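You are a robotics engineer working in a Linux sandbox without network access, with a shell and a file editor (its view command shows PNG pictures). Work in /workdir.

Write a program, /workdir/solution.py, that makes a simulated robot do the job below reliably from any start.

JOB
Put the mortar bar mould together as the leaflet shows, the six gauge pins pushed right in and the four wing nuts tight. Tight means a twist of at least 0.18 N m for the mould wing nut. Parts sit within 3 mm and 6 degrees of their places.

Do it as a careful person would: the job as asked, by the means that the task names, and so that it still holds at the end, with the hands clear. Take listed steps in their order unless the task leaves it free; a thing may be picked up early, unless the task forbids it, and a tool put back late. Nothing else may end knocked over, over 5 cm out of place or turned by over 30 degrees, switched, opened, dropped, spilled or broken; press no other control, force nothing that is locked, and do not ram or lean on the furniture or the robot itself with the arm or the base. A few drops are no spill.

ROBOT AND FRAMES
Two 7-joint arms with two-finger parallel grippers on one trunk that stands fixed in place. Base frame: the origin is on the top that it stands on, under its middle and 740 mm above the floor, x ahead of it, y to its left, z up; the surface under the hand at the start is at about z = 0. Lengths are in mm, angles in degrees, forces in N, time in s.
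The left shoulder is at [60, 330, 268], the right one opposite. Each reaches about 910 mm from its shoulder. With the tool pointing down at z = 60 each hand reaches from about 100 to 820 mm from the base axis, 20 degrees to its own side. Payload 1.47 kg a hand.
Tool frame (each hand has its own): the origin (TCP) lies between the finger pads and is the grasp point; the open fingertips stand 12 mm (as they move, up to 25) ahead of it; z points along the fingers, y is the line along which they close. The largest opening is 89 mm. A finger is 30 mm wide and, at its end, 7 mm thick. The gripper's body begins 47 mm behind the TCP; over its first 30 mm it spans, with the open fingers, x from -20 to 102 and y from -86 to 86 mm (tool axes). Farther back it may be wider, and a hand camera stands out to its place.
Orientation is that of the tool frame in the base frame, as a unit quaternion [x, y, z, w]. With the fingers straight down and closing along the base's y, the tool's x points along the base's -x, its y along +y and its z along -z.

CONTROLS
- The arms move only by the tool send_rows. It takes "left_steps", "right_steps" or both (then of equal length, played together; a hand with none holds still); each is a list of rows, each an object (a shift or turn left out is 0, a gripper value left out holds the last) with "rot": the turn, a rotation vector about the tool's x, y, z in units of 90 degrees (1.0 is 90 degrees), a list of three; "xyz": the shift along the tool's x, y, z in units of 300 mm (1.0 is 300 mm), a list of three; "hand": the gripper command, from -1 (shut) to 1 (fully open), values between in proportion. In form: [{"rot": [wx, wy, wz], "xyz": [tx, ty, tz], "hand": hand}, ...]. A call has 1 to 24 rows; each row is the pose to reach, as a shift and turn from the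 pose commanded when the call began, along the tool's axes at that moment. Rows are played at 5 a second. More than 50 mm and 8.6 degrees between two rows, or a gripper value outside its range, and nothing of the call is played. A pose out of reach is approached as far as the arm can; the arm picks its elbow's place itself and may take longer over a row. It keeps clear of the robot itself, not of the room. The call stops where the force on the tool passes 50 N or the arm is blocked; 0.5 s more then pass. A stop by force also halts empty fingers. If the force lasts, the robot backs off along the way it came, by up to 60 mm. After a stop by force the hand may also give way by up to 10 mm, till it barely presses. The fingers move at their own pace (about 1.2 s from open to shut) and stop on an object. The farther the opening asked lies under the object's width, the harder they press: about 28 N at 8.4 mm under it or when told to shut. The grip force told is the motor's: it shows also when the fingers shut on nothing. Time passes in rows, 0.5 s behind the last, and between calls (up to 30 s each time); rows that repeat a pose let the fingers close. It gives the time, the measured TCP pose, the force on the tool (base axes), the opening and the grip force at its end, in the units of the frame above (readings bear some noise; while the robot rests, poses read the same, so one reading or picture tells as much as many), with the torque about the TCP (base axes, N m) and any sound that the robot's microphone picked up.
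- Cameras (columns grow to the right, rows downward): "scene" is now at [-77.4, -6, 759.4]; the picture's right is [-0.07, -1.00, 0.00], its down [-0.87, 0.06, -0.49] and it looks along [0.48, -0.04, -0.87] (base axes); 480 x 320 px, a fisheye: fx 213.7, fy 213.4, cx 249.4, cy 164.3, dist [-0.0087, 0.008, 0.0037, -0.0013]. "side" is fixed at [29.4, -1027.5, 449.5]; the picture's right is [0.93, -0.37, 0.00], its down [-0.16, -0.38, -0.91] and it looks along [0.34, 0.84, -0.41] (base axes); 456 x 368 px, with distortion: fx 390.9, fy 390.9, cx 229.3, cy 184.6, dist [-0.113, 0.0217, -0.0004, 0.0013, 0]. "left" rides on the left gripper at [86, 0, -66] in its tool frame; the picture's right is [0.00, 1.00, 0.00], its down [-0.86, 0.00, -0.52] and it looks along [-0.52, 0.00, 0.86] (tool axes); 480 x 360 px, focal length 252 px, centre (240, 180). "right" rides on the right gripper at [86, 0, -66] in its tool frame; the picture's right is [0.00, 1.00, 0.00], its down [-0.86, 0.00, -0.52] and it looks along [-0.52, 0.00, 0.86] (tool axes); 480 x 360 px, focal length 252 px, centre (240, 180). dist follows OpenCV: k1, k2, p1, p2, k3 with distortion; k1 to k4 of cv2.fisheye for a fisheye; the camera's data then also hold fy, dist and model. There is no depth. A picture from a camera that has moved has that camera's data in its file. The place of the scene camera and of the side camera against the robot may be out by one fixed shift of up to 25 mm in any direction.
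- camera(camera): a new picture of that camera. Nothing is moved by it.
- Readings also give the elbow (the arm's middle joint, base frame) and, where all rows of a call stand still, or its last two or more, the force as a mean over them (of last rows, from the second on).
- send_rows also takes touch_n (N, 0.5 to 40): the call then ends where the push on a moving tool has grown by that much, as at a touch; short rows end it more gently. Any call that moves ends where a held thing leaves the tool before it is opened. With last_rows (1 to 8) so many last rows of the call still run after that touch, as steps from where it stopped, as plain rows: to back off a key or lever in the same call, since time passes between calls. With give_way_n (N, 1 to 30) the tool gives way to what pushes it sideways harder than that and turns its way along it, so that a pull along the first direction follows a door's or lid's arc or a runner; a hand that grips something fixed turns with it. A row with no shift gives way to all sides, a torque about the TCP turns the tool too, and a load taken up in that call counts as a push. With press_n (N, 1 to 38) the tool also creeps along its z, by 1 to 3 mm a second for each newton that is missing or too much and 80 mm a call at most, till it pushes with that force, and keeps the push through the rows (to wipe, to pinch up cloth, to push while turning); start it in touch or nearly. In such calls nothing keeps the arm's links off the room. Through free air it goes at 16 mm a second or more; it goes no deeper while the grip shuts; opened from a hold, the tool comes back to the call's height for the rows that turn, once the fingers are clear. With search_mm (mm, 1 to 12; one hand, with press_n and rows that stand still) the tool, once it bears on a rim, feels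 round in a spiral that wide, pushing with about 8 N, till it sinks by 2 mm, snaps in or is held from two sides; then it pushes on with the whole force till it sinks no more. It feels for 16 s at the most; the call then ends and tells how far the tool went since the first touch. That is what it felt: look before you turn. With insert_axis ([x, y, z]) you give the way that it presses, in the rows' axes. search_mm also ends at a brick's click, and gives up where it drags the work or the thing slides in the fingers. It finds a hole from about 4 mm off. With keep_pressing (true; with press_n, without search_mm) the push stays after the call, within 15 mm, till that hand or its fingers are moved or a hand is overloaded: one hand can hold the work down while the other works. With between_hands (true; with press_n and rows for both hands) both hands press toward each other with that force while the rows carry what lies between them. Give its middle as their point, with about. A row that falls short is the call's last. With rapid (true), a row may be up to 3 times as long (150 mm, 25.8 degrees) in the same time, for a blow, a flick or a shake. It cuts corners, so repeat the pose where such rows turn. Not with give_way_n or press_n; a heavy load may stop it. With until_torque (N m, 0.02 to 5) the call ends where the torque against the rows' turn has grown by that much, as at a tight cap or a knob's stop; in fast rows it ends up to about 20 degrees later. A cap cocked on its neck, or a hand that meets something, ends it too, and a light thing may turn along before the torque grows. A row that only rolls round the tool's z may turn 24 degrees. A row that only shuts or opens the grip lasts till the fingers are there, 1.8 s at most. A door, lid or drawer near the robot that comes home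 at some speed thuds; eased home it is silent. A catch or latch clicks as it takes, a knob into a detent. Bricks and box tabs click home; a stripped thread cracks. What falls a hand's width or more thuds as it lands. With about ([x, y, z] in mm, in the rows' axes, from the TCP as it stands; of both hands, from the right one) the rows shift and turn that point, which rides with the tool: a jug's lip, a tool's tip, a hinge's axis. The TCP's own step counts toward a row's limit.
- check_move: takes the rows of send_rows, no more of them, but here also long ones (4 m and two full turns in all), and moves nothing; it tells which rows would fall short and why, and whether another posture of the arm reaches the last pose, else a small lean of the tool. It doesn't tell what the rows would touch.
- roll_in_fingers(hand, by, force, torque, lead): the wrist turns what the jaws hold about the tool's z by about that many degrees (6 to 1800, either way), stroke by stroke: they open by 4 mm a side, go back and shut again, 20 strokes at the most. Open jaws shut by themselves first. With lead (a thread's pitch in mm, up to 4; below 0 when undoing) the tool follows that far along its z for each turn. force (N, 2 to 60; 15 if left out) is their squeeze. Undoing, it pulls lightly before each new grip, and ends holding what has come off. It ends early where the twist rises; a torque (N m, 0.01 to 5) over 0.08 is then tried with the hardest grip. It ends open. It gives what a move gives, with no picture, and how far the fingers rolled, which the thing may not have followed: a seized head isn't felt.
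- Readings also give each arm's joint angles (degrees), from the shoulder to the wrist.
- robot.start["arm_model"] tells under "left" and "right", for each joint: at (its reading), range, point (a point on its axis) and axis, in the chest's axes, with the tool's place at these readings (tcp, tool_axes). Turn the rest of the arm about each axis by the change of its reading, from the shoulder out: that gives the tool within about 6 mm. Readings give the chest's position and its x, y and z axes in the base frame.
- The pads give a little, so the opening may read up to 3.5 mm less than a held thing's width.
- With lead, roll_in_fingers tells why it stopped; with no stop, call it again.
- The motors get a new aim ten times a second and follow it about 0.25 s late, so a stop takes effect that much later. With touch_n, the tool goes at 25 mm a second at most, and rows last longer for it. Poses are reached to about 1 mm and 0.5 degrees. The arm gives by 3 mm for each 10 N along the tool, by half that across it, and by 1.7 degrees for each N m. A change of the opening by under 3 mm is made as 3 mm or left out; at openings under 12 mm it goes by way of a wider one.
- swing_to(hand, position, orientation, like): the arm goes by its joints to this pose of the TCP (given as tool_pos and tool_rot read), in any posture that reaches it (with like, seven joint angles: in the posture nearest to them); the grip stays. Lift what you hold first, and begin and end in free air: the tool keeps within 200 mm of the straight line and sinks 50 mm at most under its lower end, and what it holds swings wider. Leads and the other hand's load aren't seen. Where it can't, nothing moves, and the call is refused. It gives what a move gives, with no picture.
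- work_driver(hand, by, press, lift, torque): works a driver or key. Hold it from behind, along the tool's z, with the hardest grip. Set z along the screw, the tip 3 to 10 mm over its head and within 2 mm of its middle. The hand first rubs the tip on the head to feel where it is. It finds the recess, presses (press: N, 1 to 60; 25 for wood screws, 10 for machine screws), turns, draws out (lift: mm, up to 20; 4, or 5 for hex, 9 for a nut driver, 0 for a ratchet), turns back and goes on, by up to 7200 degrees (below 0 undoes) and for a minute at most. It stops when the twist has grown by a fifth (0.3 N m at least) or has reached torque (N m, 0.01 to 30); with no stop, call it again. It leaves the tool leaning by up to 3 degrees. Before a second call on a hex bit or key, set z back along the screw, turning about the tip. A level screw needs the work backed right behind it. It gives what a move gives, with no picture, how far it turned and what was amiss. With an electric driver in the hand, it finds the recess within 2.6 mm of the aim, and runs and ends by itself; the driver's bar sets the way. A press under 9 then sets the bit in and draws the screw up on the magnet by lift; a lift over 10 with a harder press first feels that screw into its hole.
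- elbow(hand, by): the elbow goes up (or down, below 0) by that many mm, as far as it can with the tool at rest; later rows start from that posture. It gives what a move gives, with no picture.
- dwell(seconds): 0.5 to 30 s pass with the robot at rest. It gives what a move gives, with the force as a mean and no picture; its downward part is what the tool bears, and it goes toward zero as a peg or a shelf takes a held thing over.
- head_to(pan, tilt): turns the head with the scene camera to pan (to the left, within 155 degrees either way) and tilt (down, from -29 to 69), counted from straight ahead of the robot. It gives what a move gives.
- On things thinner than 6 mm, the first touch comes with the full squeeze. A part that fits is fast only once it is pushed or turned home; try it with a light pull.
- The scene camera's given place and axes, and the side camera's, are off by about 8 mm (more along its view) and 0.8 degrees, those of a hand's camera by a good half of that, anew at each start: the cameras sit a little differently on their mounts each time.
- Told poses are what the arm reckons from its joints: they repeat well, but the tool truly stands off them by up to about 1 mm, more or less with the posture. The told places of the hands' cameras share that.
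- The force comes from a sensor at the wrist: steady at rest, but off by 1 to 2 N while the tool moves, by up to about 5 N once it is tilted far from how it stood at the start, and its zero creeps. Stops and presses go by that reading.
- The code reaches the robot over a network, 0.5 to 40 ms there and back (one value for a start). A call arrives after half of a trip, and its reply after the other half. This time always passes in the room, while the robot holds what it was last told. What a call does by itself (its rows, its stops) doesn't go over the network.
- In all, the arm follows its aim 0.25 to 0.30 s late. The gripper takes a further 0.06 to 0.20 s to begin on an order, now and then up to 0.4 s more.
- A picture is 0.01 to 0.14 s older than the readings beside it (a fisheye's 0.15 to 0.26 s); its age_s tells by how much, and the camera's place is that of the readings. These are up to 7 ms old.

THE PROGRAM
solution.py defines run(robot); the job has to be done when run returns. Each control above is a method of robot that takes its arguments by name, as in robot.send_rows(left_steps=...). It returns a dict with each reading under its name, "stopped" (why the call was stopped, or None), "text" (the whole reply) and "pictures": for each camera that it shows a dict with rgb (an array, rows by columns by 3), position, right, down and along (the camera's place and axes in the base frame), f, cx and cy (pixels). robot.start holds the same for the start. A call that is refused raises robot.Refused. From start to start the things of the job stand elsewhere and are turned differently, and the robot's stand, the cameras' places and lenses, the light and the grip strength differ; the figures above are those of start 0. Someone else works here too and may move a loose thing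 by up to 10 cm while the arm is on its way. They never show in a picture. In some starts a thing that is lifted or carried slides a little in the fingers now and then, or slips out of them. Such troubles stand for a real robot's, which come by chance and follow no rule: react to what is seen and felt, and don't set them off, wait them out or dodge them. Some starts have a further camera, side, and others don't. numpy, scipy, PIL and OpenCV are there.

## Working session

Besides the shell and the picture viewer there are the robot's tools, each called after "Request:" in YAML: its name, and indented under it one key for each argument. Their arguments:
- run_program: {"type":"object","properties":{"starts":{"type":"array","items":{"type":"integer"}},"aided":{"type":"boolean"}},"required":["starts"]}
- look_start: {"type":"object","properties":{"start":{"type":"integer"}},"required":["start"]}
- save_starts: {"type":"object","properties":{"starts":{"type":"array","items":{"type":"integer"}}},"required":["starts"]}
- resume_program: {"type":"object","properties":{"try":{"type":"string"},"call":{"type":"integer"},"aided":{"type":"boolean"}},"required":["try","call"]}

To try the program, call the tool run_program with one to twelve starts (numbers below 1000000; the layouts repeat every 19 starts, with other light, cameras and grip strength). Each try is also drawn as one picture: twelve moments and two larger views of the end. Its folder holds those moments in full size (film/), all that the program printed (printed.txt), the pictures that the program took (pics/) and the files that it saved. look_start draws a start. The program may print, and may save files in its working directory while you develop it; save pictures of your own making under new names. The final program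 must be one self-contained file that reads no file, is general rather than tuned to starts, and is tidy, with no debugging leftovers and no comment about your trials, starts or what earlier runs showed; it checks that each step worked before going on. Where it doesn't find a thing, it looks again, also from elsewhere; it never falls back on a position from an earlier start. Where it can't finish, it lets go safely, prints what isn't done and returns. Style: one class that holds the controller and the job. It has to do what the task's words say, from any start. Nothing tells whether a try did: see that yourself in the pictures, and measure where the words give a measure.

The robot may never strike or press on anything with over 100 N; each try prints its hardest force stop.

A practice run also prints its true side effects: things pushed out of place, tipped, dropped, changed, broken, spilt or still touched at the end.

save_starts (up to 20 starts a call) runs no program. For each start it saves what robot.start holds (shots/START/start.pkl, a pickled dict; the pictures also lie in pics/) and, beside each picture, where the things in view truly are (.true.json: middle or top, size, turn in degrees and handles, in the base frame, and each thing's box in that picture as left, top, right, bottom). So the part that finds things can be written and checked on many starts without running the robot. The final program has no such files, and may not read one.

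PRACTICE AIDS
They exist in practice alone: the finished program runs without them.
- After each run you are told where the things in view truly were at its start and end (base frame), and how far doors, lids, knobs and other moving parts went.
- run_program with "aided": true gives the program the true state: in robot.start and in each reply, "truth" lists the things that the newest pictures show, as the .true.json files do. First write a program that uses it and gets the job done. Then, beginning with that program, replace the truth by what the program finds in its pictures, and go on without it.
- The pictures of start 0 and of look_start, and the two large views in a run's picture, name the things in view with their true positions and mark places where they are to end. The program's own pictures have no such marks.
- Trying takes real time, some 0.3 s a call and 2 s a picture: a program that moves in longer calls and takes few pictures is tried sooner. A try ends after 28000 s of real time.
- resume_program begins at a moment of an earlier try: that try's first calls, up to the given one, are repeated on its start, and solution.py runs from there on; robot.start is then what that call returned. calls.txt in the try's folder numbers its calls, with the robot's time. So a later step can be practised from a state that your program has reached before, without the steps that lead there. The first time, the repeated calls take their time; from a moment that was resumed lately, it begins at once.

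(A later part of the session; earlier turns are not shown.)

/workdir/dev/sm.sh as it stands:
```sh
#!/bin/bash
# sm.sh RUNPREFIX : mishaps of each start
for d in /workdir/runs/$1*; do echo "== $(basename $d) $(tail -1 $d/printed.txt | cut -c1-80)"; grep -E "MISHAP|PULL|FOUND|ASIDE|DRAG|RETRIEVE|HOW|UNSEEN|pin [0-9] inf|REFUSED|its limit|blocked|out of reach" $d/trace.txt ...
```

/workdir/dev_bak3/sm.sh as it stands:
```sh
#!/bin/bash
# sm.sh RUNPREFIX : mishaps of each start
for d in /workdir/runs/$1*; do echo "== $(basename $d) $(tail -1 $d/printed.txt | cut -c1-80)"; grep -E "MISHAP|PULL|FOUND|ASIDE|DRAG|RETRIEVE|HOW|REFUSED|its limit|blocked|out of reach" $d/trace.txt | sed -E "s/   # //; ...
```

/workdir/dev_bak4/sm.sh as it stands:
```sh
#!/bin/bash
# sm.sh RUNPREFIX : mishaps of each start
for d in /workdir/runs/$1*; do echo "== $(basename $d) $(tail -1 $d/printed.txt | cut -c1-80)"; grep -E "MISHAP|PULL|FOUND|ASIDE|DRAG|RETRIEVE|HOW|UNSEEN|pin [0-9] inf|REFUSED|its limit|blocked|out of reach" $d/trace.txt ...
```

Request:
run_program:
  starts: [57,58,59,60,61,62,63,64,65,66,67,68]
  aided: true

```text
start 57: the program ran to its end; ended at 3137 s after 1714 calls; force stops 0; side effects: none; picture: runs/048_start57/film.png
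truly, at the start (base frame, mm): mould base middle [313.0, -81.0, 33.0], turned 82.0 degrees; end plate middle [260.0, 227.0, 20.0], turned -12.0 degrees; gauge pin middle [326.0, 273.0, 7.0], turned -171.0 degrees; gauge pin middle [471.0, 72.0, 7.0], turned -44.0 degrees; gauge pin middle [408.0, 101.0, 7.0], turned -147.0 degrees; mould wall middle [123.0, 64.0, 20.0], turned 114.0 degrees; mould wall middle [579.0, 220.0, 20.0], turned 80.0 degrees; end plate middle [135.0, -508.0, 20.0], turned 166.0 degrees; gauge pin middle [295.0, -392.0, 7.0], turned 110.0 degrees; gauge pin middle [484.0, -285.0, 7.0], turned -114.0 degrees; gauge pin middle [476.0, -349.0, 7.0], turned 177.0 degrees; mould wall middle [325.0, -512.0, 20.0], turned 71.0 degrees; mould wall middle [258.0, -277.0, 20.0], turned -16.0 degrees; mould wing nut middle [478.0, -64.0, 6.0], turned -139.0 degrees; mould wing nut middle [421.0, 162.0, 11.0], turned -93.0 degrees; mould wing nut middle [489.0, -218.0, 6.0], turned 91.0 degrees
truly, at the end (base frame, mm): mould base middle [313.0, -81.0, 33.0], turned 82.0 degrees; end plate middle [325.0, 4.0, 32.0], turned -98.0 degrees; gauge pin middle [276.0, 14.0, 32.0], turned -99.0 degrees; gauge pin middle [325.0, 6.0, 32.0], turned -98.0 degrees; gauge pin middle [250.0, -162.0, 32.0], turned 82.0 degrees; mould wall middle [387.0, -92.0, 32.0], turned 82.0 degrees; mould wall middle [288.0, -78.0, 32.0], turned 82.0 degrees; end plate middle [301.0, -166.0, 32.0], turned 82.0 degrees; gauge pin middle [300.0, -170.0, 32.0], turned 80.0 degrees; gauge pin middle [349.0, -176.0, 32.0], turned 83.0 degrees; gauge pin middle [375.0, -1.0, 32.0], turned -99.0 degrees; mould wall middle [338.0, -85.0, 32.0], turned -98.0 degrees; mould wall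 middle [238.0, -71.0, 32.0], turned -98.0 degrees; mould wing nut middle [391.0, -179.0, 63.0], turned -1.0 degrees; mould wing nut middle [415.0, -9.0, 63.0], turned -164.0 degrees; mould wing nut middle [235.0, 16.0, 63.0], turned -135.0 degrees
The mould is assembled and its nuts are tight.

start 58: the program ran to its end; ended at 2114 s after 1204 calls; force stops 0; side effects: none; picture: runs/048_start58/film.png
truly, at the start (base frame, mm): mould base middle [453.0, 46.0, 33.0], turned 90.0 degrees; end plate middle [205.0, -205.0, 20.0], turned 92.0 degrees; gauge pin middle [285.0, -18.0, 7.0], turned -19.0 degrees; gauge pin middle [153.0, 52.0, 7.0], turned -8.0 degrees; gauge pin middle [246.0, 176.0, 7.0], turned 80.0 degrees; mould wall middle [206.0, -142.0, 20.0], turned 176.0 degrees; mould wall middle [93.0, 41.0, 20.0], turned 97.0 degrees; end plate middle [463.0, -189.0, 20.0], turned -92.0 degrees; gauge pin middle [642.0, -38.0, 7.0], turned 155.0 degrees; gauge pin middle [754.0, 103.0, 7.0], turned -179.0 degrees; gauge pin middle [599.0, 118.0, 7.0], turned 42.0 degrees; mould wall middle [753.0, -198.0, 20.0], turned -163.0 degrees; mould wall middle [868.0, -57.0, 20.0], turned 175.0 degrees; mould wing nut middle [324.0, 187.0, 6.0], turned -179.0 degrees; mould wing nut middle [251.0, 119.0, 6.0], turned 132.0 degrees; mould wing nut middle [672.0, 131.0, 11.0], turned -37.0 degrees
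truly, at the end (base frame, mm): mould base middle [453.0, 46.0, 33.0], turned 90.0 degrees; end plate middle [453.0, 132.0, 32.0], turned -90.0 degrees; gauge pin middle [403.0, -42.0, 32.0], turned 90.0 degrees; gauge pin middle [503.0, 134.0, 32.0], turned -89.0 degrees; gauge pin middle [453.0, -42.0, 32.0], turned 89.0 degrees; mould wall middle [478.0, 46.0, 32.0], turned -90.0 degrees; mould wall middle [377.0, 46.0, 32.0], turned 90.0 degrees; end plate middle [452.0, -39.0, 32.0], turned 90.0 degrees; gauge pin middle [502.0, -42.0, 32.0], turned 89.0 degrees; gauge pin middle [453.0, 134.0, 32.0], turned -91.0 degrees; gauge pin middle [403.0, 134.0, 32.0], turned -91.0 degrees; mould wall middle [528.0, 46.0, 32.0], turned -90.0 degrees; mould wall middle [428.0, 46.0, 32.0], turned -90.0 degrees; mould wing nut middle [544.0, 132.0, 63.0], turned 153.0 degrees; mould wing nut middle [362.0, -40.0, 63.0], turned 10.0 degrees; mould wing nut middle [544.0, -40.0, 63.0], turned -136.0 degrees
The mould is assembled and its nuts are tight.

start 59: the program ran to its end; ended at 3088 s after 1611 calls; force stops 0; side effects: none; picture: runs/048_start59/film.png
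truly, at the start (base frame, mm): mould base middle [301.0, -62.0, 33.0], turned 13.0 degrees; end plate middle [238.0, 269.0, 20.0], turned 28.0 degrees; gauge pin middle [325.0, 137.0, 7.0], turned 84.0 degrees; gauge pin middle [343.0, 232.0, 7.0], turned -110.0 degrees; gauge pin middle [466.0, 204.0, 7.0], turned -107.0 degrees; mould wall middle [88.0, 93.0, 20.0], turned 81.0 degrees; mould wall middle [585.0, 200.0, 20.0], turned -19.0 degrees; end plate middle [282.0, -258.0, 20.0], turned 94.0 degrees; gauge pin middle [417.0, -258.0, 7.0], turned 64.0 degrees; gauge pin middle [433.0, -342.0, 7.0], turned 74.0 degrees; mould wall middle [119.0, -156.0, 20.0], turned 86.0 degrees; mould wall middle [532.0, -460.0, 20.0], turned 1.0 degrees; mould wing nut middle [461.0, -92.0, 11.0], turned -114.0 degrees; mould wing nut middle [480.0, 87.0, 6.0], turned 160.0 degrees; mould wing nut middle [467.0, -200.0, 6.0], turned 1.0 degrees; mould wing nut middle [485.0, -298.0, 6.0], turned 115.0 degrees
truly, at the end (base frame, mm): mould base middle [301.0, -62.0, 33.0], turned 13.0 degrees; end plate middle [385.0, -43.0, 32.0], turned -167.0 degrees; gauge pin middle [204.0, -32.0, 32.0], turned 12.0 degrees; gauge pin middle [376.0, 7.0, 32.0], turned -167.0 degrees; gauge pin middle [215.0, -81.0, 32.0], turned 13.0 degrees; mould wall middle [296.0, -37.0, 32.0], turned 13.0 degrees; mould wall middle [285.0, 12.0, 32.0], turned 13.0 degrees; end plate middle [218.0, -80.0, 32.0], turned 13.0 degrees; gauge pin middle [389.0, -42.0, 32.0], turned -167.0 degrees; mould wall middle [307.0, -86.0, 32.0], turned 13.0 degrees; mould wall middle [318.0, -135.0, 32.0], turned 13.0 degrees; mould wing nut middle [405.0, -132.0, 69.0], turned -122.0 degrees; mould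 wing nut middle [197.0, 8.0, 69.0], turned -80.0 degrees; mould wing nut middle [365.0, 46.0, 68.0], turned 85.0 degrees
Giving up: advance did not succeed
Not done: 2 x nut not fitted, 4 x nut not tight

start 60: the program ran to its end; ended at 1869 s after 1069 calls; force stops 0; side effects: none; picture: runs/048_start60/film.png
truly, at the start (base frame, mm): mould base middle [346.0, -4.0, 33.0], turned -8.0 degrees; end plate middle [241.0, 177.0, 20.0], turned 70.0 degrees; gauge pin middle [404.0, 178.0, 7.0], turned 9.0 degrees; gauge pin middle [403.0, 228.0, 7.0], turned -125.0 degrees; gauge pin middle [511.0, 281.0, 7.0], turned -148.0 degrees; mould wall middle [279.0, 355.0, 20.0], turned 88.0 degrees; mould wall middle [465.0, 395.0, 20.0], turned -65.0 degrees; end plate middle [394.0, -178.0, 20.0], turned 82.0 degrees; gauge pin middle [369.0, -239.0, 7.0], turned -170.0 degrees; gauge pin middle [388.0, -324.0, 7.0], turned -147.0 degrees; gauge pin middle [471.0, -235.0, 7.0], turned 95.0 degrees; mould wall middle [227.0, -365.0, 20.0], turned 48.0 degrees; mould wall middle [115.0, -54.0, 20.0], turned 111.0 degrees; mould wing nut middle [512.0, 209.0, 6.0], turned 67.0 degrees; mould wing nut middle [518.0, 150.0, 6.0], turned 104.0 degrees; mould wing nut middle [520.0, 53.0, 6.0], turned 57.0 degrees
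truly, at the end (base frame, mm): mould base middle [346.0, -4.0, 33.0], turned -8.0 degrees; end plate middle [431.0, -16.0, 32.0], turned 172.0 degrees; gauge pin middle [266.0, 58.0, 32.0], turned -8.0 degrees; gauge pin middle [433.0, -16.0, 32.0], turned 173.0 degrees; gauge pin middle [252.0, -41.0, 32.0], turned -8.0 degrees; mould wall middle [350.0, 21.0, 32.0], turned 172.0 degrees; mould wall middle [356.0, 70.0, 32.0], turned -8.0 degrees; end plate middle [261.0, 8.0, 32.0], turned -8.0 degrees; gauge pin middle [259.0, 8.0, 32.0], turned -7.0 degrees; gauge pin middle [427.0, -66.0, 32.0], turned 173.0 degrees; gauge pin middle [440.0, 33.0, 32.0], turned 172.0 degrees; mould wall middle [336.0, -78.0, 32.0], turned -8.0 degrees; mould wall middle [343.0, -29.0, 32.0], turned 172.0 degrees; mould wing nut middle [248.0, -83.0, 63.0], turned -56.0 degrees; mould wing nut middle [444.0, 74.0, 63.0], turned 114.0 degrees; mould wing nut middle [273.0, 98.0, 63.0], turned -116.0 degrees
The mould is assembled and its nuts are tight.

start 61: the program ran to its end; ended at 2906 s after 1464 calls; force stops 0; side effects: none; picture: runs/048_start61/film.png
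truly, at the start (base frame, mm): mould base middle [344.0, -61.0, 33.0], turned 107.0 degrees; end plate middle [99.0, 152.0, 20.0], turned -40.0 degrees; gauge pin middle [362.0, 173.0, 7.0], turned -169.0 degrees; gauge pin middle [525.0, 147.0, 7.0], turned -91.0 degrees; gauge pin middle [458.0, 134.0, 7.0], turned -102.0 degrees; mould wall middle [288.0, 230.0, 20.0], turned -95.0 degrees; mould wall middle [509.0, 290.0, 20.0], turned -77.0 degrees; end plate middle [336.0, -223.0, 20.0], turned 87.0 degrees; gauge pin middle [393.0, -310.0, 7.0], turned -22.0 degrees; gauge pin middle [369.0, -362.0, 7.0], turned -123.0 degrees; gauge pin middle [452.0, -380.0, 7.0], turned 128.0 degrees; mould wall middle [215.0, -366.0, 20.0], turned 109.0 degrees; mould wall middle [539.0, -496.0, 20.0], turned -158.0 degrees; mould wing nut middle [412.0, 105.0, 11.0], turned -112.0 degrees; mould wing nut middle [533.0, 86.0, 6.0], turned 162.0 degrees; mould wing nut middle [535.0, -151.0, 6.0], turned -113.0 degrees
truly, at the end (base frame, mm): mould base middle [345.0, -61.0, 33.0], turned 107.0 degrees; end plate middle [320.0, 21.0, 32.0], turned -73.0 degrees; gauge pin middle [271.0, 9.0, 32.0], turned -74.0 degrees; gauge pin middle [367.0, 38.0, 32.0], turned -72.0 degrees; gauge pin middle [323.0, -160.0, 32.0], turned 107.0 degrees; mould wall middle [368.0, -54.0, 32.0], turned -73.0 degrees; mould wall middle [273.0, -83.0, 32.0], turned 107.0 degrees; end plate middle [369.0, -143.0, 32.0], turned 107.0 degrees; gauge pin middle [371.0, -145.0, 32.0], turned 108.0 degrees; gauge pin middle [319.0, 24.0, 32.0], turned -74.0 degrees; gauge pin middle [418.0, -131.0, 32.0], turned 106.0 degrees; mould wall middle [320.0, -68.0, 32.0], turned -73.0 degrees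; mould wall middle [416.0, -39.0, 32.0], turned -73.0 degrees; mould wing nut middle [406.0, 48.0, 69.0], turned -117.0 degrees; mould wing nut middle [276.0, 141.0, 6.0], turned 162.0 degrees; mould wing nut middle [457.0, -116.0, 68.0], turned 6.0 degrees
Giving up: advance did not succeed
Not done: 2 x nut not fitted, 4 x nut not tight

start 62: the program ran to its end; ended at 3283 s after 1695 calls; force stops 0; side effects: none; picture: runs/048_start62/film.png
truly, at the start (base frame, mm): mould base middle [287.0, 239.0, 33.0], turned -161.0 degrees; end plate middle [572.0, 330.0, 20.0], turned 38.0 degrees; gauge pin middle [642.0, 391.0, 7.0], turned -132.0 degrees; gauge pin middle [719.0, 341.0, 7.0], turned 148.0 degrees; gauge pin middle [649.0, 214.0, 7.0], turned -150.0 degrees; mould wall middle [378.0, 489.0, 20.0], turned 140.0 degrees; mould wall middle [522.0, 547.0, 20.0], turned -120.0 degrees; end plate middle [401.0, 101.0, 20.0], turned -54.0 degrees; gauge pin middle [183.0, 19.0, 7.0], turned 65.0 degrees; gauge pin middle [213.0, -57.0, 7.0], turned 39.0 degrees; gauge pin middle [309.0, -181.0, 7.0], turned 81.0 degrees; mould wall middle [120.0, 136.0, 20.0], turned 121.0 degrees; mould wall middle [75.0, -167.0, 20.0], turned 164.0 degrees; mould wing nut middle [455.0, 71.0, 6.0], turned 54.0 degrees; mould wing nut middle [517.0, 205.0, 6.0], turned -70.0 degrees; mould wing nut middle [281.0, -23.0, 6.0], turned 131.0 degrees
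truly, at the end (base frame, mm): mould base middle [323.0, 251.0, 33.0], turned -178.0 degrees; end plate middle [408.0, 254.0, 32.0], turned -178.0 degrees; gauge pin middle [411.0, 254.0, 32.0], turned -178.0 degrees; gauge pin middle [232.0, 298.0, 32.0], turned 2.0 degrees; gauge pin middle [415.0, 204.0, 32.0], turned -179.0 degrees; mould wall middle [323.0, 227.0, 32.0], turned -178.0 degrees; mould wall middle [325.0, 176.0, 32.0], turned -178.0 degrees; end plate middle [237.0, 249.0, 32.0], turned 2.0 degrees; gauge pin middle [235.0, 198.0, 32.0], turned 3.0 degrees; gauge pin middle [409.0, 304.0, 32.0], turned -178.0 degrees; mould wall middle [322.0, 276.0, 32.0], turned -178.0 degrees; mould wall middle [320.0, 326.0, 32.0], turned -178.0 degrees; mould wing nut middle [321.0, 0.0, 11.0], turned -118.0 degrees; mould wing nut middle [406.0, 345.0, 68.0], turned -91.0 degrees; mould wing nut middle [411.0, 163.0, 69.0], turned 149.0 degrees; mould wing nut middle [239.0, 158.0, 69.0], turned 33.0 degrees
Giving up: advance did not succeed
Not done: 2 x nut not fitted, 4 x nut not tight

start 63: the program ran to its end; ended at 1992 s after 1102 calls; force stops 0; side effects: none; picture: runs/048_start63/film.png
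truly, at the start (base frame, mm): mould base middle [379.0, 201.0, 33.0], turned -88.0 degrees; end plate middle [221.0, 426.0, 20.0], turned -154.0 degrees; gauge pin middle [353.0, 462.0, 7.0], turned -67.0 degrees; gauge pin middle [408.0, 363.0, 7.0], turned -75.0 degrees; gauge pin middle [426.0, 542.0, 7.0], turned -87.0 degrees; mould wall middle [554.0, 548.0, 20.0], turned -101.0 degrees; mould wall middle [306.0, 624.0, 20.0], turned 83.0 degrees; end plate middle [145.0, -38.0, 20.0], turned -131.0 degrees; gauge pin middle [293.0, -34.0, 7.0], turned 104.0 degrees; gauge pin middle [405.0, 57.0, 7.0], turned 84.0 degrees; gauge pin middle [482.0, 5.0, 7.0], turned 104.0 degrees; mould wall middle [169.0, 73.0, 20.0], turned -9.0 degrees; mould wall middle [211.0, 201.0, 20.0], turned 112.0 degrees; mould wing nut middle [464.0, 389.0, 11.0], turned -54.0 degrees; mould wing nut middle [545.0, 365.0, 11.0], turned -56.0 degrees; mould wing nut middle [522.0, 175.0, 11.0], turned -97.0 degrees
truly, at the end (base frame, mm): mould base middle [380.0, 201.0, 33.0], turned -88.0 degrees; end plate middle [383.0, 116.0, 32.0], turned 92.0 degrees; gauge pin middle [376.0, 289.0, 32.0], turned -88.0 degrees; gauge pin middle [333.0, 111.0, 32.0], turned 93.0 degrees; gauge pin middle [426.0, 292.0, 32.0], turned -88.0 degrees; mould wall middle [355.0, 200.0, 32.0], turned 92.0 degrees; mould wall middle [304.0, 198.0, 32.0], turned -88.0 degrees; end plate middle [376.0, 287.0, 32.0], turned -88.0 degrees; gauge pin middle [433.0, 115.0, 32.0], turned 91.0 degrees; gauge pin middle [326.0, 287.0, 32.0], turned -87.0 degrees; gauge pin middle [383.0, 113.0, 32.0], turned 91.0 degrees; mould wall middle [454.0, 204.0, 32.0], turned -88.0 degrees; mould wall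 middle [404.0, 202.0, 32.0], turned 92.0 degrees; mould wing nut middle [467.0, 291.0, 63.0], turned -80.0 degrees; mould wing nut middle [285.0, 283.0, 63.0], turned -64.0 degrees; mould wing nut middle [292.0, 112.0, 63.0], turned -33.0 degrees
The mould is assembled and its nuts are tight.

start 64: the program ran to its end; ended at 2022 s after 1102 calls; force stops 0; side effects: none; picture: runs/048_start64/film.png
truly, at the start (base frame, mm): mould base middle [356.0, -48.0, 33.0], turned -164.0 degrees; end plate middle [318.0, 157.0, 20.0], turned -116.0 degrees; gauge pin middle [285.0, 403.0, 7.0], turned 26.0 degrees; gauge pin middle [461.0, 152.0, 7.0], turned -99.0 degrees; gauge pin middle [503.0, 295.0, 7.0], turned -84.0 degrees; mould wall middle [207.0, 426.0, 20.0], turned 88.0 degrees; mould wall middle [303.0, 278.0, 20.0], turned -161.0 degrees; end plate middle [238.0, -258.0, 20.0], turned 55.0 degrees; gauge pin middle [385.0, -262.0, 7.0], turned 138.0 degrees; gauge pin middle [466.0, -250.0, 7.0], turned 103.0 degrees; gauge pin middle [602.0, -309.0, 7.0], turned -97.0 degrees; mould wall middle [265.0, -417.0, 20.0], turned 160.0 degrees; mould wall middle [462.0, -415.0, 20.0], turned 136.0 degrees; mould wing nut middle [476.0, 231.0, 6.0], turned 3.0 degrees; mould wing nut middle [523.0, 162.0, 6.0], turned 30.0 degrees; mould wing nut middle [526.0, -117.0, 11.0], turned -93.0 degrees
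truly, at the end (base frame, mm): mould base middle [356.0, -48.0, 33.0], turned -164.0 degrees; end plate middle [439.0, -24.0, 32.0], turned -164.0 degrees; gauge pin middle [257.0, -23.0, 32.0], turned 16.0 degrees; gauge pin middle [455.0, -72.0, 32.0], turned -164.0 degrees; gauge pin middle [285.0, -120.0, 32.0], turned 16.0 degrees; mould wall middle [350.0, -23.0, 32.0], turned -164.0 degrees; mould wall middle [335.0, 25.0, 32.0], turned -164.0 degrees; end plate middle [273.0, -71.0, 32.0], turned 16.0 degrees; gauge pin middle [441.0, -23.0, 32.0], turned -164.0 degrees; gauge pin middle [428.0, 24.0, 32.0], turned -165.0 degrees; mould wall middle [363.0, -72.0, 32.0], turned -164.0 degrees; mould wall middle [376.0, -120.0, 32.0], turned -164.0 degrees; mould wing nut middle [248.0, 16.0, 63.0], turned -103.0 degrees; mould wing nut middle [414.0, 63.0, 63.0], turned -127.0 degrees; mould wing nut middle [298.0, -159.0, 63.0], turned -145.0 degrees; mould wing nut middle [463.0, -112.0, 63.0], turned -97.0 degrees
The mould is assembled and its nuts are tight.

start 65: the program ran to its end; ended at 2169 s after 1196 calls; force stops 0; side effects: none; picture: runs/048_start65/film.png
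truly, at the start (base frame, mm): mould base middle [324.0, -47.0, 33.0], turned -87.0 degrees; end plate middle [139.0, 147.0, 20.0], turned 173.0 degrees; gauge pin middle [417.0, 328.0, 7.0], turned 43.0 degrees; gauge pin middle [449.0, 216.0, 7.0], turned -109.0 degrees; gauge pin middle [421.0, 161.0, 7.0], turned 20.0 degrees; mould wall middle [275.0, 149.0, 20.0], turned 157.0 degrees; mould wall middle [292.0, 300.0, 20.0], turned 112.0 degrees; end plate middle [538.0, -411.0, 20.0], turned -6.0 degrees; gauge pin middle [286.0, -358.0, 7.0], turned 70.0 degrees; gauge pin middle [283.0, -286.0, 7.0], turned 57.0 degrees; gauge pin middle [363.0, -308.0, 7.0], turned 165.0 degrees; mould wall middle [100.0, -186.0, 20.0], turned -83.0 degrees; mould wall middle [222.0, -279.0, 20.0], turned 87.0 degrees; mould wing nut middle [478.0, 121.0, 6.0], turned 116.0 degrees; mould wing nut middle [508.0, 212.0, 6.0], turned 88.0 degrees; mould wing nut middle [389.0, -207.0, 6.0], turned -83.0 degrees
truly, at the end (base frame, mm): mould base middle [324.0, -47.0, 33.0], turned -87.0 degrees; end plate middle [327.0, -133.0, 32.0], turned 93.0 degrees; gauge pin middle [278.0, -139.0, 32.0], turned 89.0 degrees; gauge pin middle [371.0, 43.0, 32.0], turned -87.0 degrees; gauge pin middle [378.0, -133.0, 32.0], turned 93.0 degrees; mould wall middle [249.0, -51.0, 32.0], turned -88.0 degrees; mould wall middle [399.0, -44.0, 32.0], turned 92.0 degrees; end plate middle [320.0, 38.0, 32.0], turned -87.0 degrees; gauge pin middle [328.0, -136.0, 32.0], turned 93.0 degrees; gauge pin middle [270.0, 38.0, 32.0], turned -87.0 degrees; gauge pin middle [320.0, 41.0, 32.0], turned -88.0 degrees; mould wall middle [299.0, -49.0, 32.0], turned 92.0 degrees; mould wall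 middle [349.0, -46.0, 32.0], turned 92.0 degrees; mould wing nut middle [237.0, -138.0, 63.0], turned -94.0 degrees; mould wing nut middle [411.0, 43.0, 63.0], turned -99.0 degrees; mould wing nut middle [229.0, 34.0, 63.0], turned -96.0 degrees
The mould is assembled and its nuts are tight.

start 66: the program ran to its end; ended at 2178 s after 1155 calls; force stops 0; side effects: none; picture: runs/048_start66/film.png
truly, at the start (base frame, mm): mould base middle [465.0, -18.0, 33.0], turned -179.0 degrees; end plate middle [643.0, 115.0, 20.0], turned -175.0 degrees; gauge pin middle [653.0, -109.0, 7.0], turned 167.0 degrees; gauge pin middle [704.0, -23.0, 7.0], turned -33.0 degrees; gauge pin middle [752.0, -169.0, 7.0], turned 14.0 degrees; mould wall middle [794.0, 207.0, 20.0], turned 108.0 degrees; mould wall middle [861.0, 18.0, 20.0], turned 169.0 degrees; end plate middle [290.0, 17.0, 20.0], turned 170.0 degrees; gauge pin middle [166.0, -153.0, 7.0], turned -1.0 degrees; gauge pin middle [178.0, -46.0, 7.0], turned 8.0 degrees; gauge pin middle [316.0, -139.0, 7.0], turned 17.0 degrees; mould wall middle [225.0, 224.0, 20.0], turned 100.0 degrees; mould wall middle [100.0, -16.0, 20.0], turned 75.0 degrees; mould wing nut middle [480.0, -175.0, 6.0], turned 29.0 degrees; mould wing nut middle [684.0, -196.0, 11.0], turned -157.0 degrees; mould wing nut middle [334.0, -188.0, 6.0], turned 100.0 degrees
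truly, at the end (base frame, mm): mould base middle [465.0, -18.0, 33.0], turned -179.0 degrees; end plate middle [550.0, -18.0, 32.0], turned -179.0 degrees; gauge pin middle [237.0, -40.0, 20.0], turned 137.0 degrees; gauge pin middle [553.0, -18.0, 32.0], turned -179.0 degrees; gauge pin middle [552.0, 33.0, 32.0], turned -179.0 degrees; mould wall middle [464.0, 6.0, 32.0], turned -179.0 degrees; mould wall middle [465.0, -43.0, 32.0], turned -179.0 degrees; end plate middle [379.0, -20.0, 32.0], turned 1.0 degrees; gauge pin middle [377.0, -20.0, 32.0], turned 1.0 degrees; gauge pin middle [376.0, 31.0, 32.0], turned 1.0 degrees; gauge pin middle [377.0, -70.0, 32.0], turned 1.0 degrees; mould wall middle [463.0, 56.0, 32.0], turned -179.0 degrees; mould wall middle [466.0, -94.0, 32.0], turned -179.0 degrees; mould wing nut middle [480.0, -175.0, 6.0], turned 29.0 degrees; mould wing nut middle [684.0, -196.0, 11.0], turned -157.0 degrees; mould wing nut middle [334.0, -188.0, 6.0], turned 100.0 degrees
Giving up: advance did not succeed
Not done: 1 x pin not fitted, 4 x nut not fitted, pins not checked, 4 x nut not tight

start 67: the program ran to its end; ended at 3300 s after 1704 calls; force stops 0; side effects: none; picture: runs/048_start67/film.png
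truly, at the start (base frame, mm): mould base middle [286.0, 255.0, 33.0], turned 7.0 degrees; end plate middle [201.0, 490.0, 20.0], turned -22.0 degrees; gauge pin middle [444.0, 374.0, 7.0], turned -139.0 degrees; gauge pin middle [362.0, 478.0, 7.0], turned 144.0 degrees; gauge pin middle [596.0, 436.0, 7.0], turned -157.0 degrees; mould wall middle [474.0, 621.0, 20.0], turned 49.0 degrees; mould wall middle [333.0, 622.0, 20.0], turned -92.0 degrees; end plate middle [377.0, 84.0, 20.0], turned -97.0 degrees; gauge pin middle [311.0, -35.0, 7.0], turned 90.0 degrees; gauge pin middle [387.0, -67.0, 7.0], turned 87.0 degrees; gauge pin middle [390.0, 8.0, 7.0], turned -28.0 degrees; mould wall middle [187.0, -137.0, 20.0], turned 82.0 degrees; mould wall middle [465.0, -213.0, 20.0], turned -58.0 degrees; mould wing nut middle [443.0, 247.0, 6.0], turned 144.0 degrees; mould wing nut middle [479.0, 323.0, 11.0], turned -36.0 degrees; mould wing nut middle [507.0, 123.0, 11.0], turned -97.0 degrees
truly, at the end (base frame, mm): mould base middle [313.0, 230.0, 33.0], turned 6.0 degrees; end plate middle [228.0, 221.0, 32.0], turned 6.0 degrees; gauge pin middle [406.0, 189.0, 32.0], turned -174.0 degrees; gauge pin middle [231.0, 171.0, 32.0], turned 7.0 degrees; gauge pin middle [225.0, 220.0, 32.0], turned 6.0 degrees; mould wall middle [316.0, 205.0, 32.0], turned 6.0 degrees; mould wall middle [310.0, 255.0, 32.0], turned -174.0 degrees; end plate middle [398.0, 239.0, 32.0], turned -174.0 degrees; gauge pin middle [396.0, 289.0, 32.0], turned -173.0 degrees; gauge pin middle [220.0, 270.0, 32.0], turned 7.0 degrees; mould wall middle [305.0, 305.0, 32.0], turned -174.0 degrees; mould wall middle [321.0, 156.0, 32.0], turned 6.0 degrees; mould wing nut middle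 [321.0, -40.0, 11.0], turned -114.0 degrees; mould wing nut middle [389.0, 330.0, 69.0], turned -51.0 degrees; mould wing nut middle [409.0, 149.0, 69.0], turned -74.0 degrees; mould wing nut middle [344.0, 104.0, 11.0], turned 6.0 degrees
Giving up: advance did not succeed
Not done: 3 x nut not fitted, 4 x nut not tight

start 68: the program ran to its end; ended at 962 s after 512 calls; force stops 0; side effects: none; picture: runs/048_start68/film.png
truly, at the start (base frame, mm): mould base middle [373.0, -220.0, 33.0], turned -55.0 degrees; end plate middle [289.0, -13.0, 20.0], turned -45.0 degrees; gauge pin middle [109.0, -25.0, 7.0], turned 169.0 degrees; gauge pin middle [157.0, 48.0, 7.0], turned -55.0 degrees; gauge pin middle [280.0, 86.0, 7.0], turned -120.0 degrees; mould wall middle [207.0, 61.0, 20.0], turned 141.0 degrees; mould wall middle [305.0, -61.0, 20.0], turned 51.0 degrees; end plate middle [534.0, -288.0, 20.0], turned 143.0 degrees; gauge pin middle [543.0, -437.0, 7.0], turned 78.0 degrees; gauge pin middle [607.0, -364.0, 7.0], turned -94.0 degrees; gauge pin middle [696.0, -270.0, 7.0], turned 161.0 degrees; mould wall middle [444.0, -537.0, 20.0], turned -152.0 degrees; mould wall middle [631.0, -437.0, 20.0], turned -148.0 degrees; mould wing nut middle [458.0, -11.0, 6.0], turned -99.0 degrees; mould wing nut middle [354.0, 213.0, 6.0], turned -136.0 degrees; mould wing nut middle [545.0, -112.0, 11.0], turned -70.0 degrees
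truly, at the end (base frame, mm): mould base middle [373.0, -220.0, 33.0], turned -55.0 degrees; end plate middle [422.0, -292.0, 32.0], turned 125.0 degrees; gauge pin middle [109.0, -25.0, 7.0], turned 169.0 degrees; gauge pin middle [157.0, 48.0, 7.0], turned -55.0 degrees; gauge pin middle [280.0, 86.0, 7.0], turned -120.0 degrees; mould wall middle [207.0, 61.0, 20.0], turned 141.0 degrees; mould wall middle [305.0, -61.0, 20.0], turned 51.0 degrees; end plate middle [325.0, -149.0, 32.0], turned -56.0 degrees; gauge pin middle [543.0, -437.0, 7.0], turned 78.0 degrees; gauge pin middle [607.0, -364.0, 7.0], turned -94.0 degrees; gauge pin middle [696.0, -270.0, 7.0], turned 161.0 degrees; mould wall middle [444.0, -537.0, 20.0], turned -152.0 degrees; mould wall middle [205.0, 200.0, 20.0], turned 0.0 degrees; mould wing nut middle [458.0, -11.0, 6.0], turned -99.0 degrees; mould wing nut middle [354.0, 213.0, 6.0], turned -136.0 degrees; mould wing nut middle [545.0, -112.0, 11.0], turned -70.0 degrees
Giving up: advance did not succeed
Not done: 4 x wall not fitted, 6 x pin not fitted, 4 x nut not fitted, pins not checked, 4 x nut not tight
```

```bash
cd /workdir/dev; sed -i 's/MISHAP|PULL/MISHAP|DROP|PULL/' sm.sh; N=26 W=140 ./sm.sh 048_start5
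```

```text
== 048_start57 The mould is assembled and its nuts are tight.
1 MISHAP the pin slipped out of the fingers) [play, check_load]
1 DROP pin line [ 346. -225. 86.] [359 t=641.5]
1 MISHAP FORCED drop of pin) [fit_next, dropping]
1 MISHAP the pin slipped out of the fingers) [play, check_load]
1 DROP pin above [ 250. -165. 124.] [397 t=696.9]
1 MISHAP FORCED drop of pin) [fit_next, dropping]
1 MISHAP the pin has slid in the fingers) [dropping, deliver]
1 ASIDE pin True 2 [417 t=727.3]
1 MISHAP the pin slipped out of the fingers) [travel, check_load]
1 ASIDE pin True 1 [456 t=789.0]
1 MISHAP the pin slipped out of the fingers) [play, check_load]
1 RETRIEVE pin pin [ 359. -218. 7.] 0 [480 t=832.8]
1 HOW [ 367. -208. 8.] 237 left 0 30.0 [ 369. -216. 26.] -98 pinch 3.2 [484 t=837.6]
1 ASIDE odd True 1 [494 t=864.5]
1 MISHAP the pin is not where it was) [grasp, locate]
1 ASIDE pin True 1 [537 t=938.9]
1 MISHAP the pin is not where it was) [grasp, locate]
1 MISHAP the pin slipped out of the fingers) [play, check_load]
1 RETRIEVE pin odd [271. -98. 19.] 0 [555 t=976.4]
1 HOW [266. -98. 20.] 212 left 0 24.0 [259. -97. 38.] 172 pinch 4.7 [559 t=981.7]
1 MISHAP the pin slipped out of the fingers) [play, check_load]
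1 RETRIEVE pin odd [314. 35. 7.] 0 [568 t=1011.4]
1 HOW [310. 29. 8.] 201 left 0 0 [312. 40. 36.] 82 (rake, [8.0, 54.0]) 11.9 [572 t=1015.4]
1 RETRIEVE pin pin [322. 27. 7.] 0 [584 t=1050.5]
1 HOW [310. 30. 8.] 205 left 0 30.0 [315. 44. 38.] 82 pinch 7.6 [587 t=1053.1]
1 MISHAP the pin was not caught) [retrieve, pinch]
== 048_start58 The mould is assembled and its nuts are tight.
1 MISHAP the plate slipped out of the fingers) [travel, check_load]
1 MISHAP the plate did not go in) [deliver, lower_bar]
1 ASIDE plate True 1 [125 t=207.4]
1 MISHAP the plate slipped out of the fingers) [travel, check_load]
1 MISHAP the wall did not go in) [deliver, lower_bar]
1 262 swing_to REFUSED it found no way there; nothing moved [ 24. 34. -2. 100. -108. -45. 62.] [486. 73. 161.]
1 DRAG wall [285 t=493.5]
1 DROP pin near [480. -98. 139.] [368 t=643.6]
1 MISHAP FORCED drop of pin) [fit_next, dropping]
1 DROP pin line [404. -89. 86.] [410 t=708.6]
1 MISHAP FORCED drop of pin) [fit_next, dropping]
1 MISHAP the pin slipped out of the fingers) [play, check_load]
1 ASIDE pin False 1 [498 t=849.8]
1 pin 3 inf err[ -3. -23.1 19.4] yaw-2.9 tilt61
1 pin 3 inf err[ -3.4 -23. 19.6] yaw-2.9 tilt61
1 pin 3 inf err[ -3.1 -23. 19.5] yaw-2.9 tilt61
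1 MISHAP a pin is missing from the mould) [inspect_pins, strike_off]
1 MISHAP the pin is not where it was) [grasp, locate]
1 RETRIEVE pin odd [510. 170. 7.] 1 [548 t=933.3]
1 HOW [506. 170. 8.] 250 right 0 24.0 [506. 176. 26.] -90 pinch 3.2 [552 t=938.7]
1 ASIDE odd True 1 [561 t=965.2]
1 MISHAP the pin is not where it was) [grasp, locate]
1 DROP nut near [594. -43. 201.] [614 t=1079.3]
1 MISHAP FORCED drop of nut) [fit_next, dropping]
1 ASIDE lying nut False 1 [658 t=1146.6]
1 ASIDE lying nut False 1 [697 t=1217.4]
== 048_start59 Not done: 2 x nut not fitted, 4 x nut not tight
1 DROP pin above [399. -90. 123.] [290 t=515.9]
1 MISHAP FORCED drop of pin) [fit_next, dropping]
1 MISHAP the pin is not clear to see) [pick_up, grasp]
1 MISHAP the pin is not where it was) [grasp, locate]
1 RETRIEVE pin odd [ 345. -108. 19.] 0 [405 t=707.9]
1 HOW [ 343. -108. 20.] 202 left 0 0 [361. -99. 38.] -77 (push, [-54.0, -12.0]) 2.5 [410 t=715.1]
1 RETRIEVE pin pin [ 77. -455. 7.] 0 [424 t=751.5]
1 HOW [ 75. -444. 8.] 234 right -35 30.0 [ 79. -446. 30.] -77 pinch 6.0 [430 t=761.2]
1 ASIDE odd True 1 [440 t=788.0]
1 MISHAP the pin is not where it was) [grasp, locate]
1 RETRIEVE pin odd [ 291. -120. 19.] 0 [455 t=821.2]
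1 HOW [ 286. -120. 20.] 208 left 0 24.0 [ 286. -116. 38.] -77 pinch 3.5 [459 t=827.1]
1 ASIDE odd True 1 [467 t=852.7]
1 DROP pin over [ 232. -122. 133.] [487 t=890.3]
1 MISHAP FORCED drop of pin) [fit_next, dropping]
1 RETRIEVE pin odd [ 341. -101. 19.] 0 [515 t=934.5]
1 HOW [ 337. -101. 20.] 197 left 0 30.0 [ 341. -105. 38.] -77 pinch 3.9 [519 t=939.7]
1 ASIDE odd True 1 [529 t=967.8]
1 ASIDE lying nut False 1 [605 t=1095.5]
1 DROP nut line [365. 46. 134.] [629 t=1143.1]
1 MISHAP FORCED drop of nut) [fit_next, dropping]
1 MISHAP something is in the way of the nut) [pick_up, grasp]
1 ASIDE lying nut False 1 [652 t=1171.3]
1 ASIDE lying nut False 1 [692 t=1242.1]
1 ASIDE lying nut False 1 [715 t=1280.4]
1 DROP nut above [366. 46. 185.] [735 t=1321.1]
```

```bash
cd /workdir/dev; N=14 W=140 ./sm.sh 048_start68;  N=34 W=140 ./sm.sh 048_start66
```

```text
== 048_start68 Not done: 4 x wall not fitted, 6 x pin not fitted, 4 x nut not fitted, pins not 
1 MISHAP the plate did not go in) [deliver, lower_bar]
1 MISHAP the base is not where it was) [deliver, sight_mould]
1 FOUND [ 373. -219.9] -55.6 err[ -0. 0.1 -33.1] yaw-0.6 tilt0 [125 t=202.2]
1 MISHAP the base is not where it was) [deliver, sight_mould]
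1 FOUND [ 372.6 -220.3] -55.5 err[ -0.4 -0.3 -33.1] yaw-0.5 tilt0 [168 t=285.6]
1 MISHAP the base is not where it was) [deliver, sight_mould]
1 FOUND [ 372.7 -219.8] -55.6 err[ -0.3 0.2 -33.2] yaw-0.6 tilt0 [174 t=298.2]
1 MISHAP the base is not where it was) [deliver, sight_mould]
1 FOUND [ 372.9 -219.8] -55.6 err[ -0.1 0.2 -33.1] yaw-0.6 tilt0 [180 t=310.7]
1 ASIDE wall False 4 [180 t=310.7]
1 MISHAP the base is not where it was) [deliver, sight_mould]
1 FOUND [ 372.5 -219.3] -55.6 err[ -0.5 0.7 -33.1] yaw-0.6 tilt0 [204 t=354.0]
1 MISHAP the base is not where it was) [deliver, sight_mould]
1 FOUND [ 372.8 -219.8] -55.5 err[ -0.2 0.2 -33.1] yaw-0.5 tilt0 [210 t=364.9]
== 048_start66 Not done: 1 x pin not fitted, 4 x nut not fitted, pins not checked, 4 x nut not 
1 MISHAP the plate slipped out of the fingers) [play, check_load]
3 MISHAP the wall did not go in) [deliver, lower_bar]
1 ASIDE wall False 4 [382 t=639.4]
1 434 swing_to REFUSED it found no way there; nothing moved [ 62. 32. 0. 110. 105. -41. -56.] [486. -19. 123.]
3 MISHAP the wall did not go in) [deliver, lower_bar]
1 ASIDE wall False 4 [623 t=1076.6]
1 MISHAP the wall slipped out of the fingers) [play, check_load]
1 DRAG wall [679 t=1175.2]
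1 710 swing_to REFUSED it found no way there; nothing moved [ 28. 21. 22. 115. -56. 37. 91.] [490. -69. 125.]
1 711 swing_to REFUSED it found no way there; nothing moved [ 48. 9. 1. 130. -93. -0. 79.] [ 357. -125. 148.]
1 714 swing_to REFUSED it found no way there; nothing moved [ 28. 21. 22. 115. -56. 37. 91.] [490. -69. 125.]
1 DROP pin above [557. -66. 123.] [830 t=1436.5]
1 MISHAP FORCED drop of pin) [fit_next, dropping]
1 RETRIEVE pin odd [553. -93. 59.] 0 [882 t=1523.4]
1 HOW [548. -94. 60.] 245 right -20 36.0 [544. -94. 81.] -89 pinch 3.4 [886 t=1528.1]
1 ASIDE odd True 1 [896 t=1560.0]
1 MISHAP the pin is not where it was) [grasp, locate]
1 MISHAP the pin is not clear to see) [pick_up, grasp]
1 MISHAP the pin is not where it was) [grasp, locate]
1 DROP pin above [554. -69. 123.] [934 t=1622.6]
1 MISHAP FORCED drop of pin) [fit_next, dropping]
1 RETRIEVE pin odd [512. -15. 19.] 0 [938 t=1627.2]
1 HOW [507. -16. 20.] 143 right 0 24.0 [505. -17. 38.] -89 pinch 3.7 [941 t=1629.7]
1 ASIDE odd True 1 [950 t=1655.0]
1 MISHAP the pin is not where it was) [grasp, locate]
1 RETRIEVE pin odd [245. 41. 7.] 1 [963 t=1684.9]
1 HOW [242. 41. 8.] 94 right 20 30.0 [240. 37. 29.] -18 pinch 2.0 [966 t=1687.8]
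1 ASIDE odd True 1 [976 t=1720.8]
4 MISHAP the pin is not where it was) [grasp, locate]
1 RETRIEVE pin odd [244. 46. 7.] 4 [991 t=1759.6]
1 HOW [240. 45. 8.] 113 right 20 0 [220. 34. 29.] 168 (push, [21.0, 22.0]) 0.9 [995 t=1764.7]
1 RETRIEVE pin odd [262. 64. 7.] 0 [1007 t=1802.1]
1 HOW [258. 64. 8.] 102 right 0 24.0 [255. 65. 26.] -141 pinch 2.0 [1010 t=1804.9]
1 ASIDE odd True 1 [1019 t=1836.0]
```

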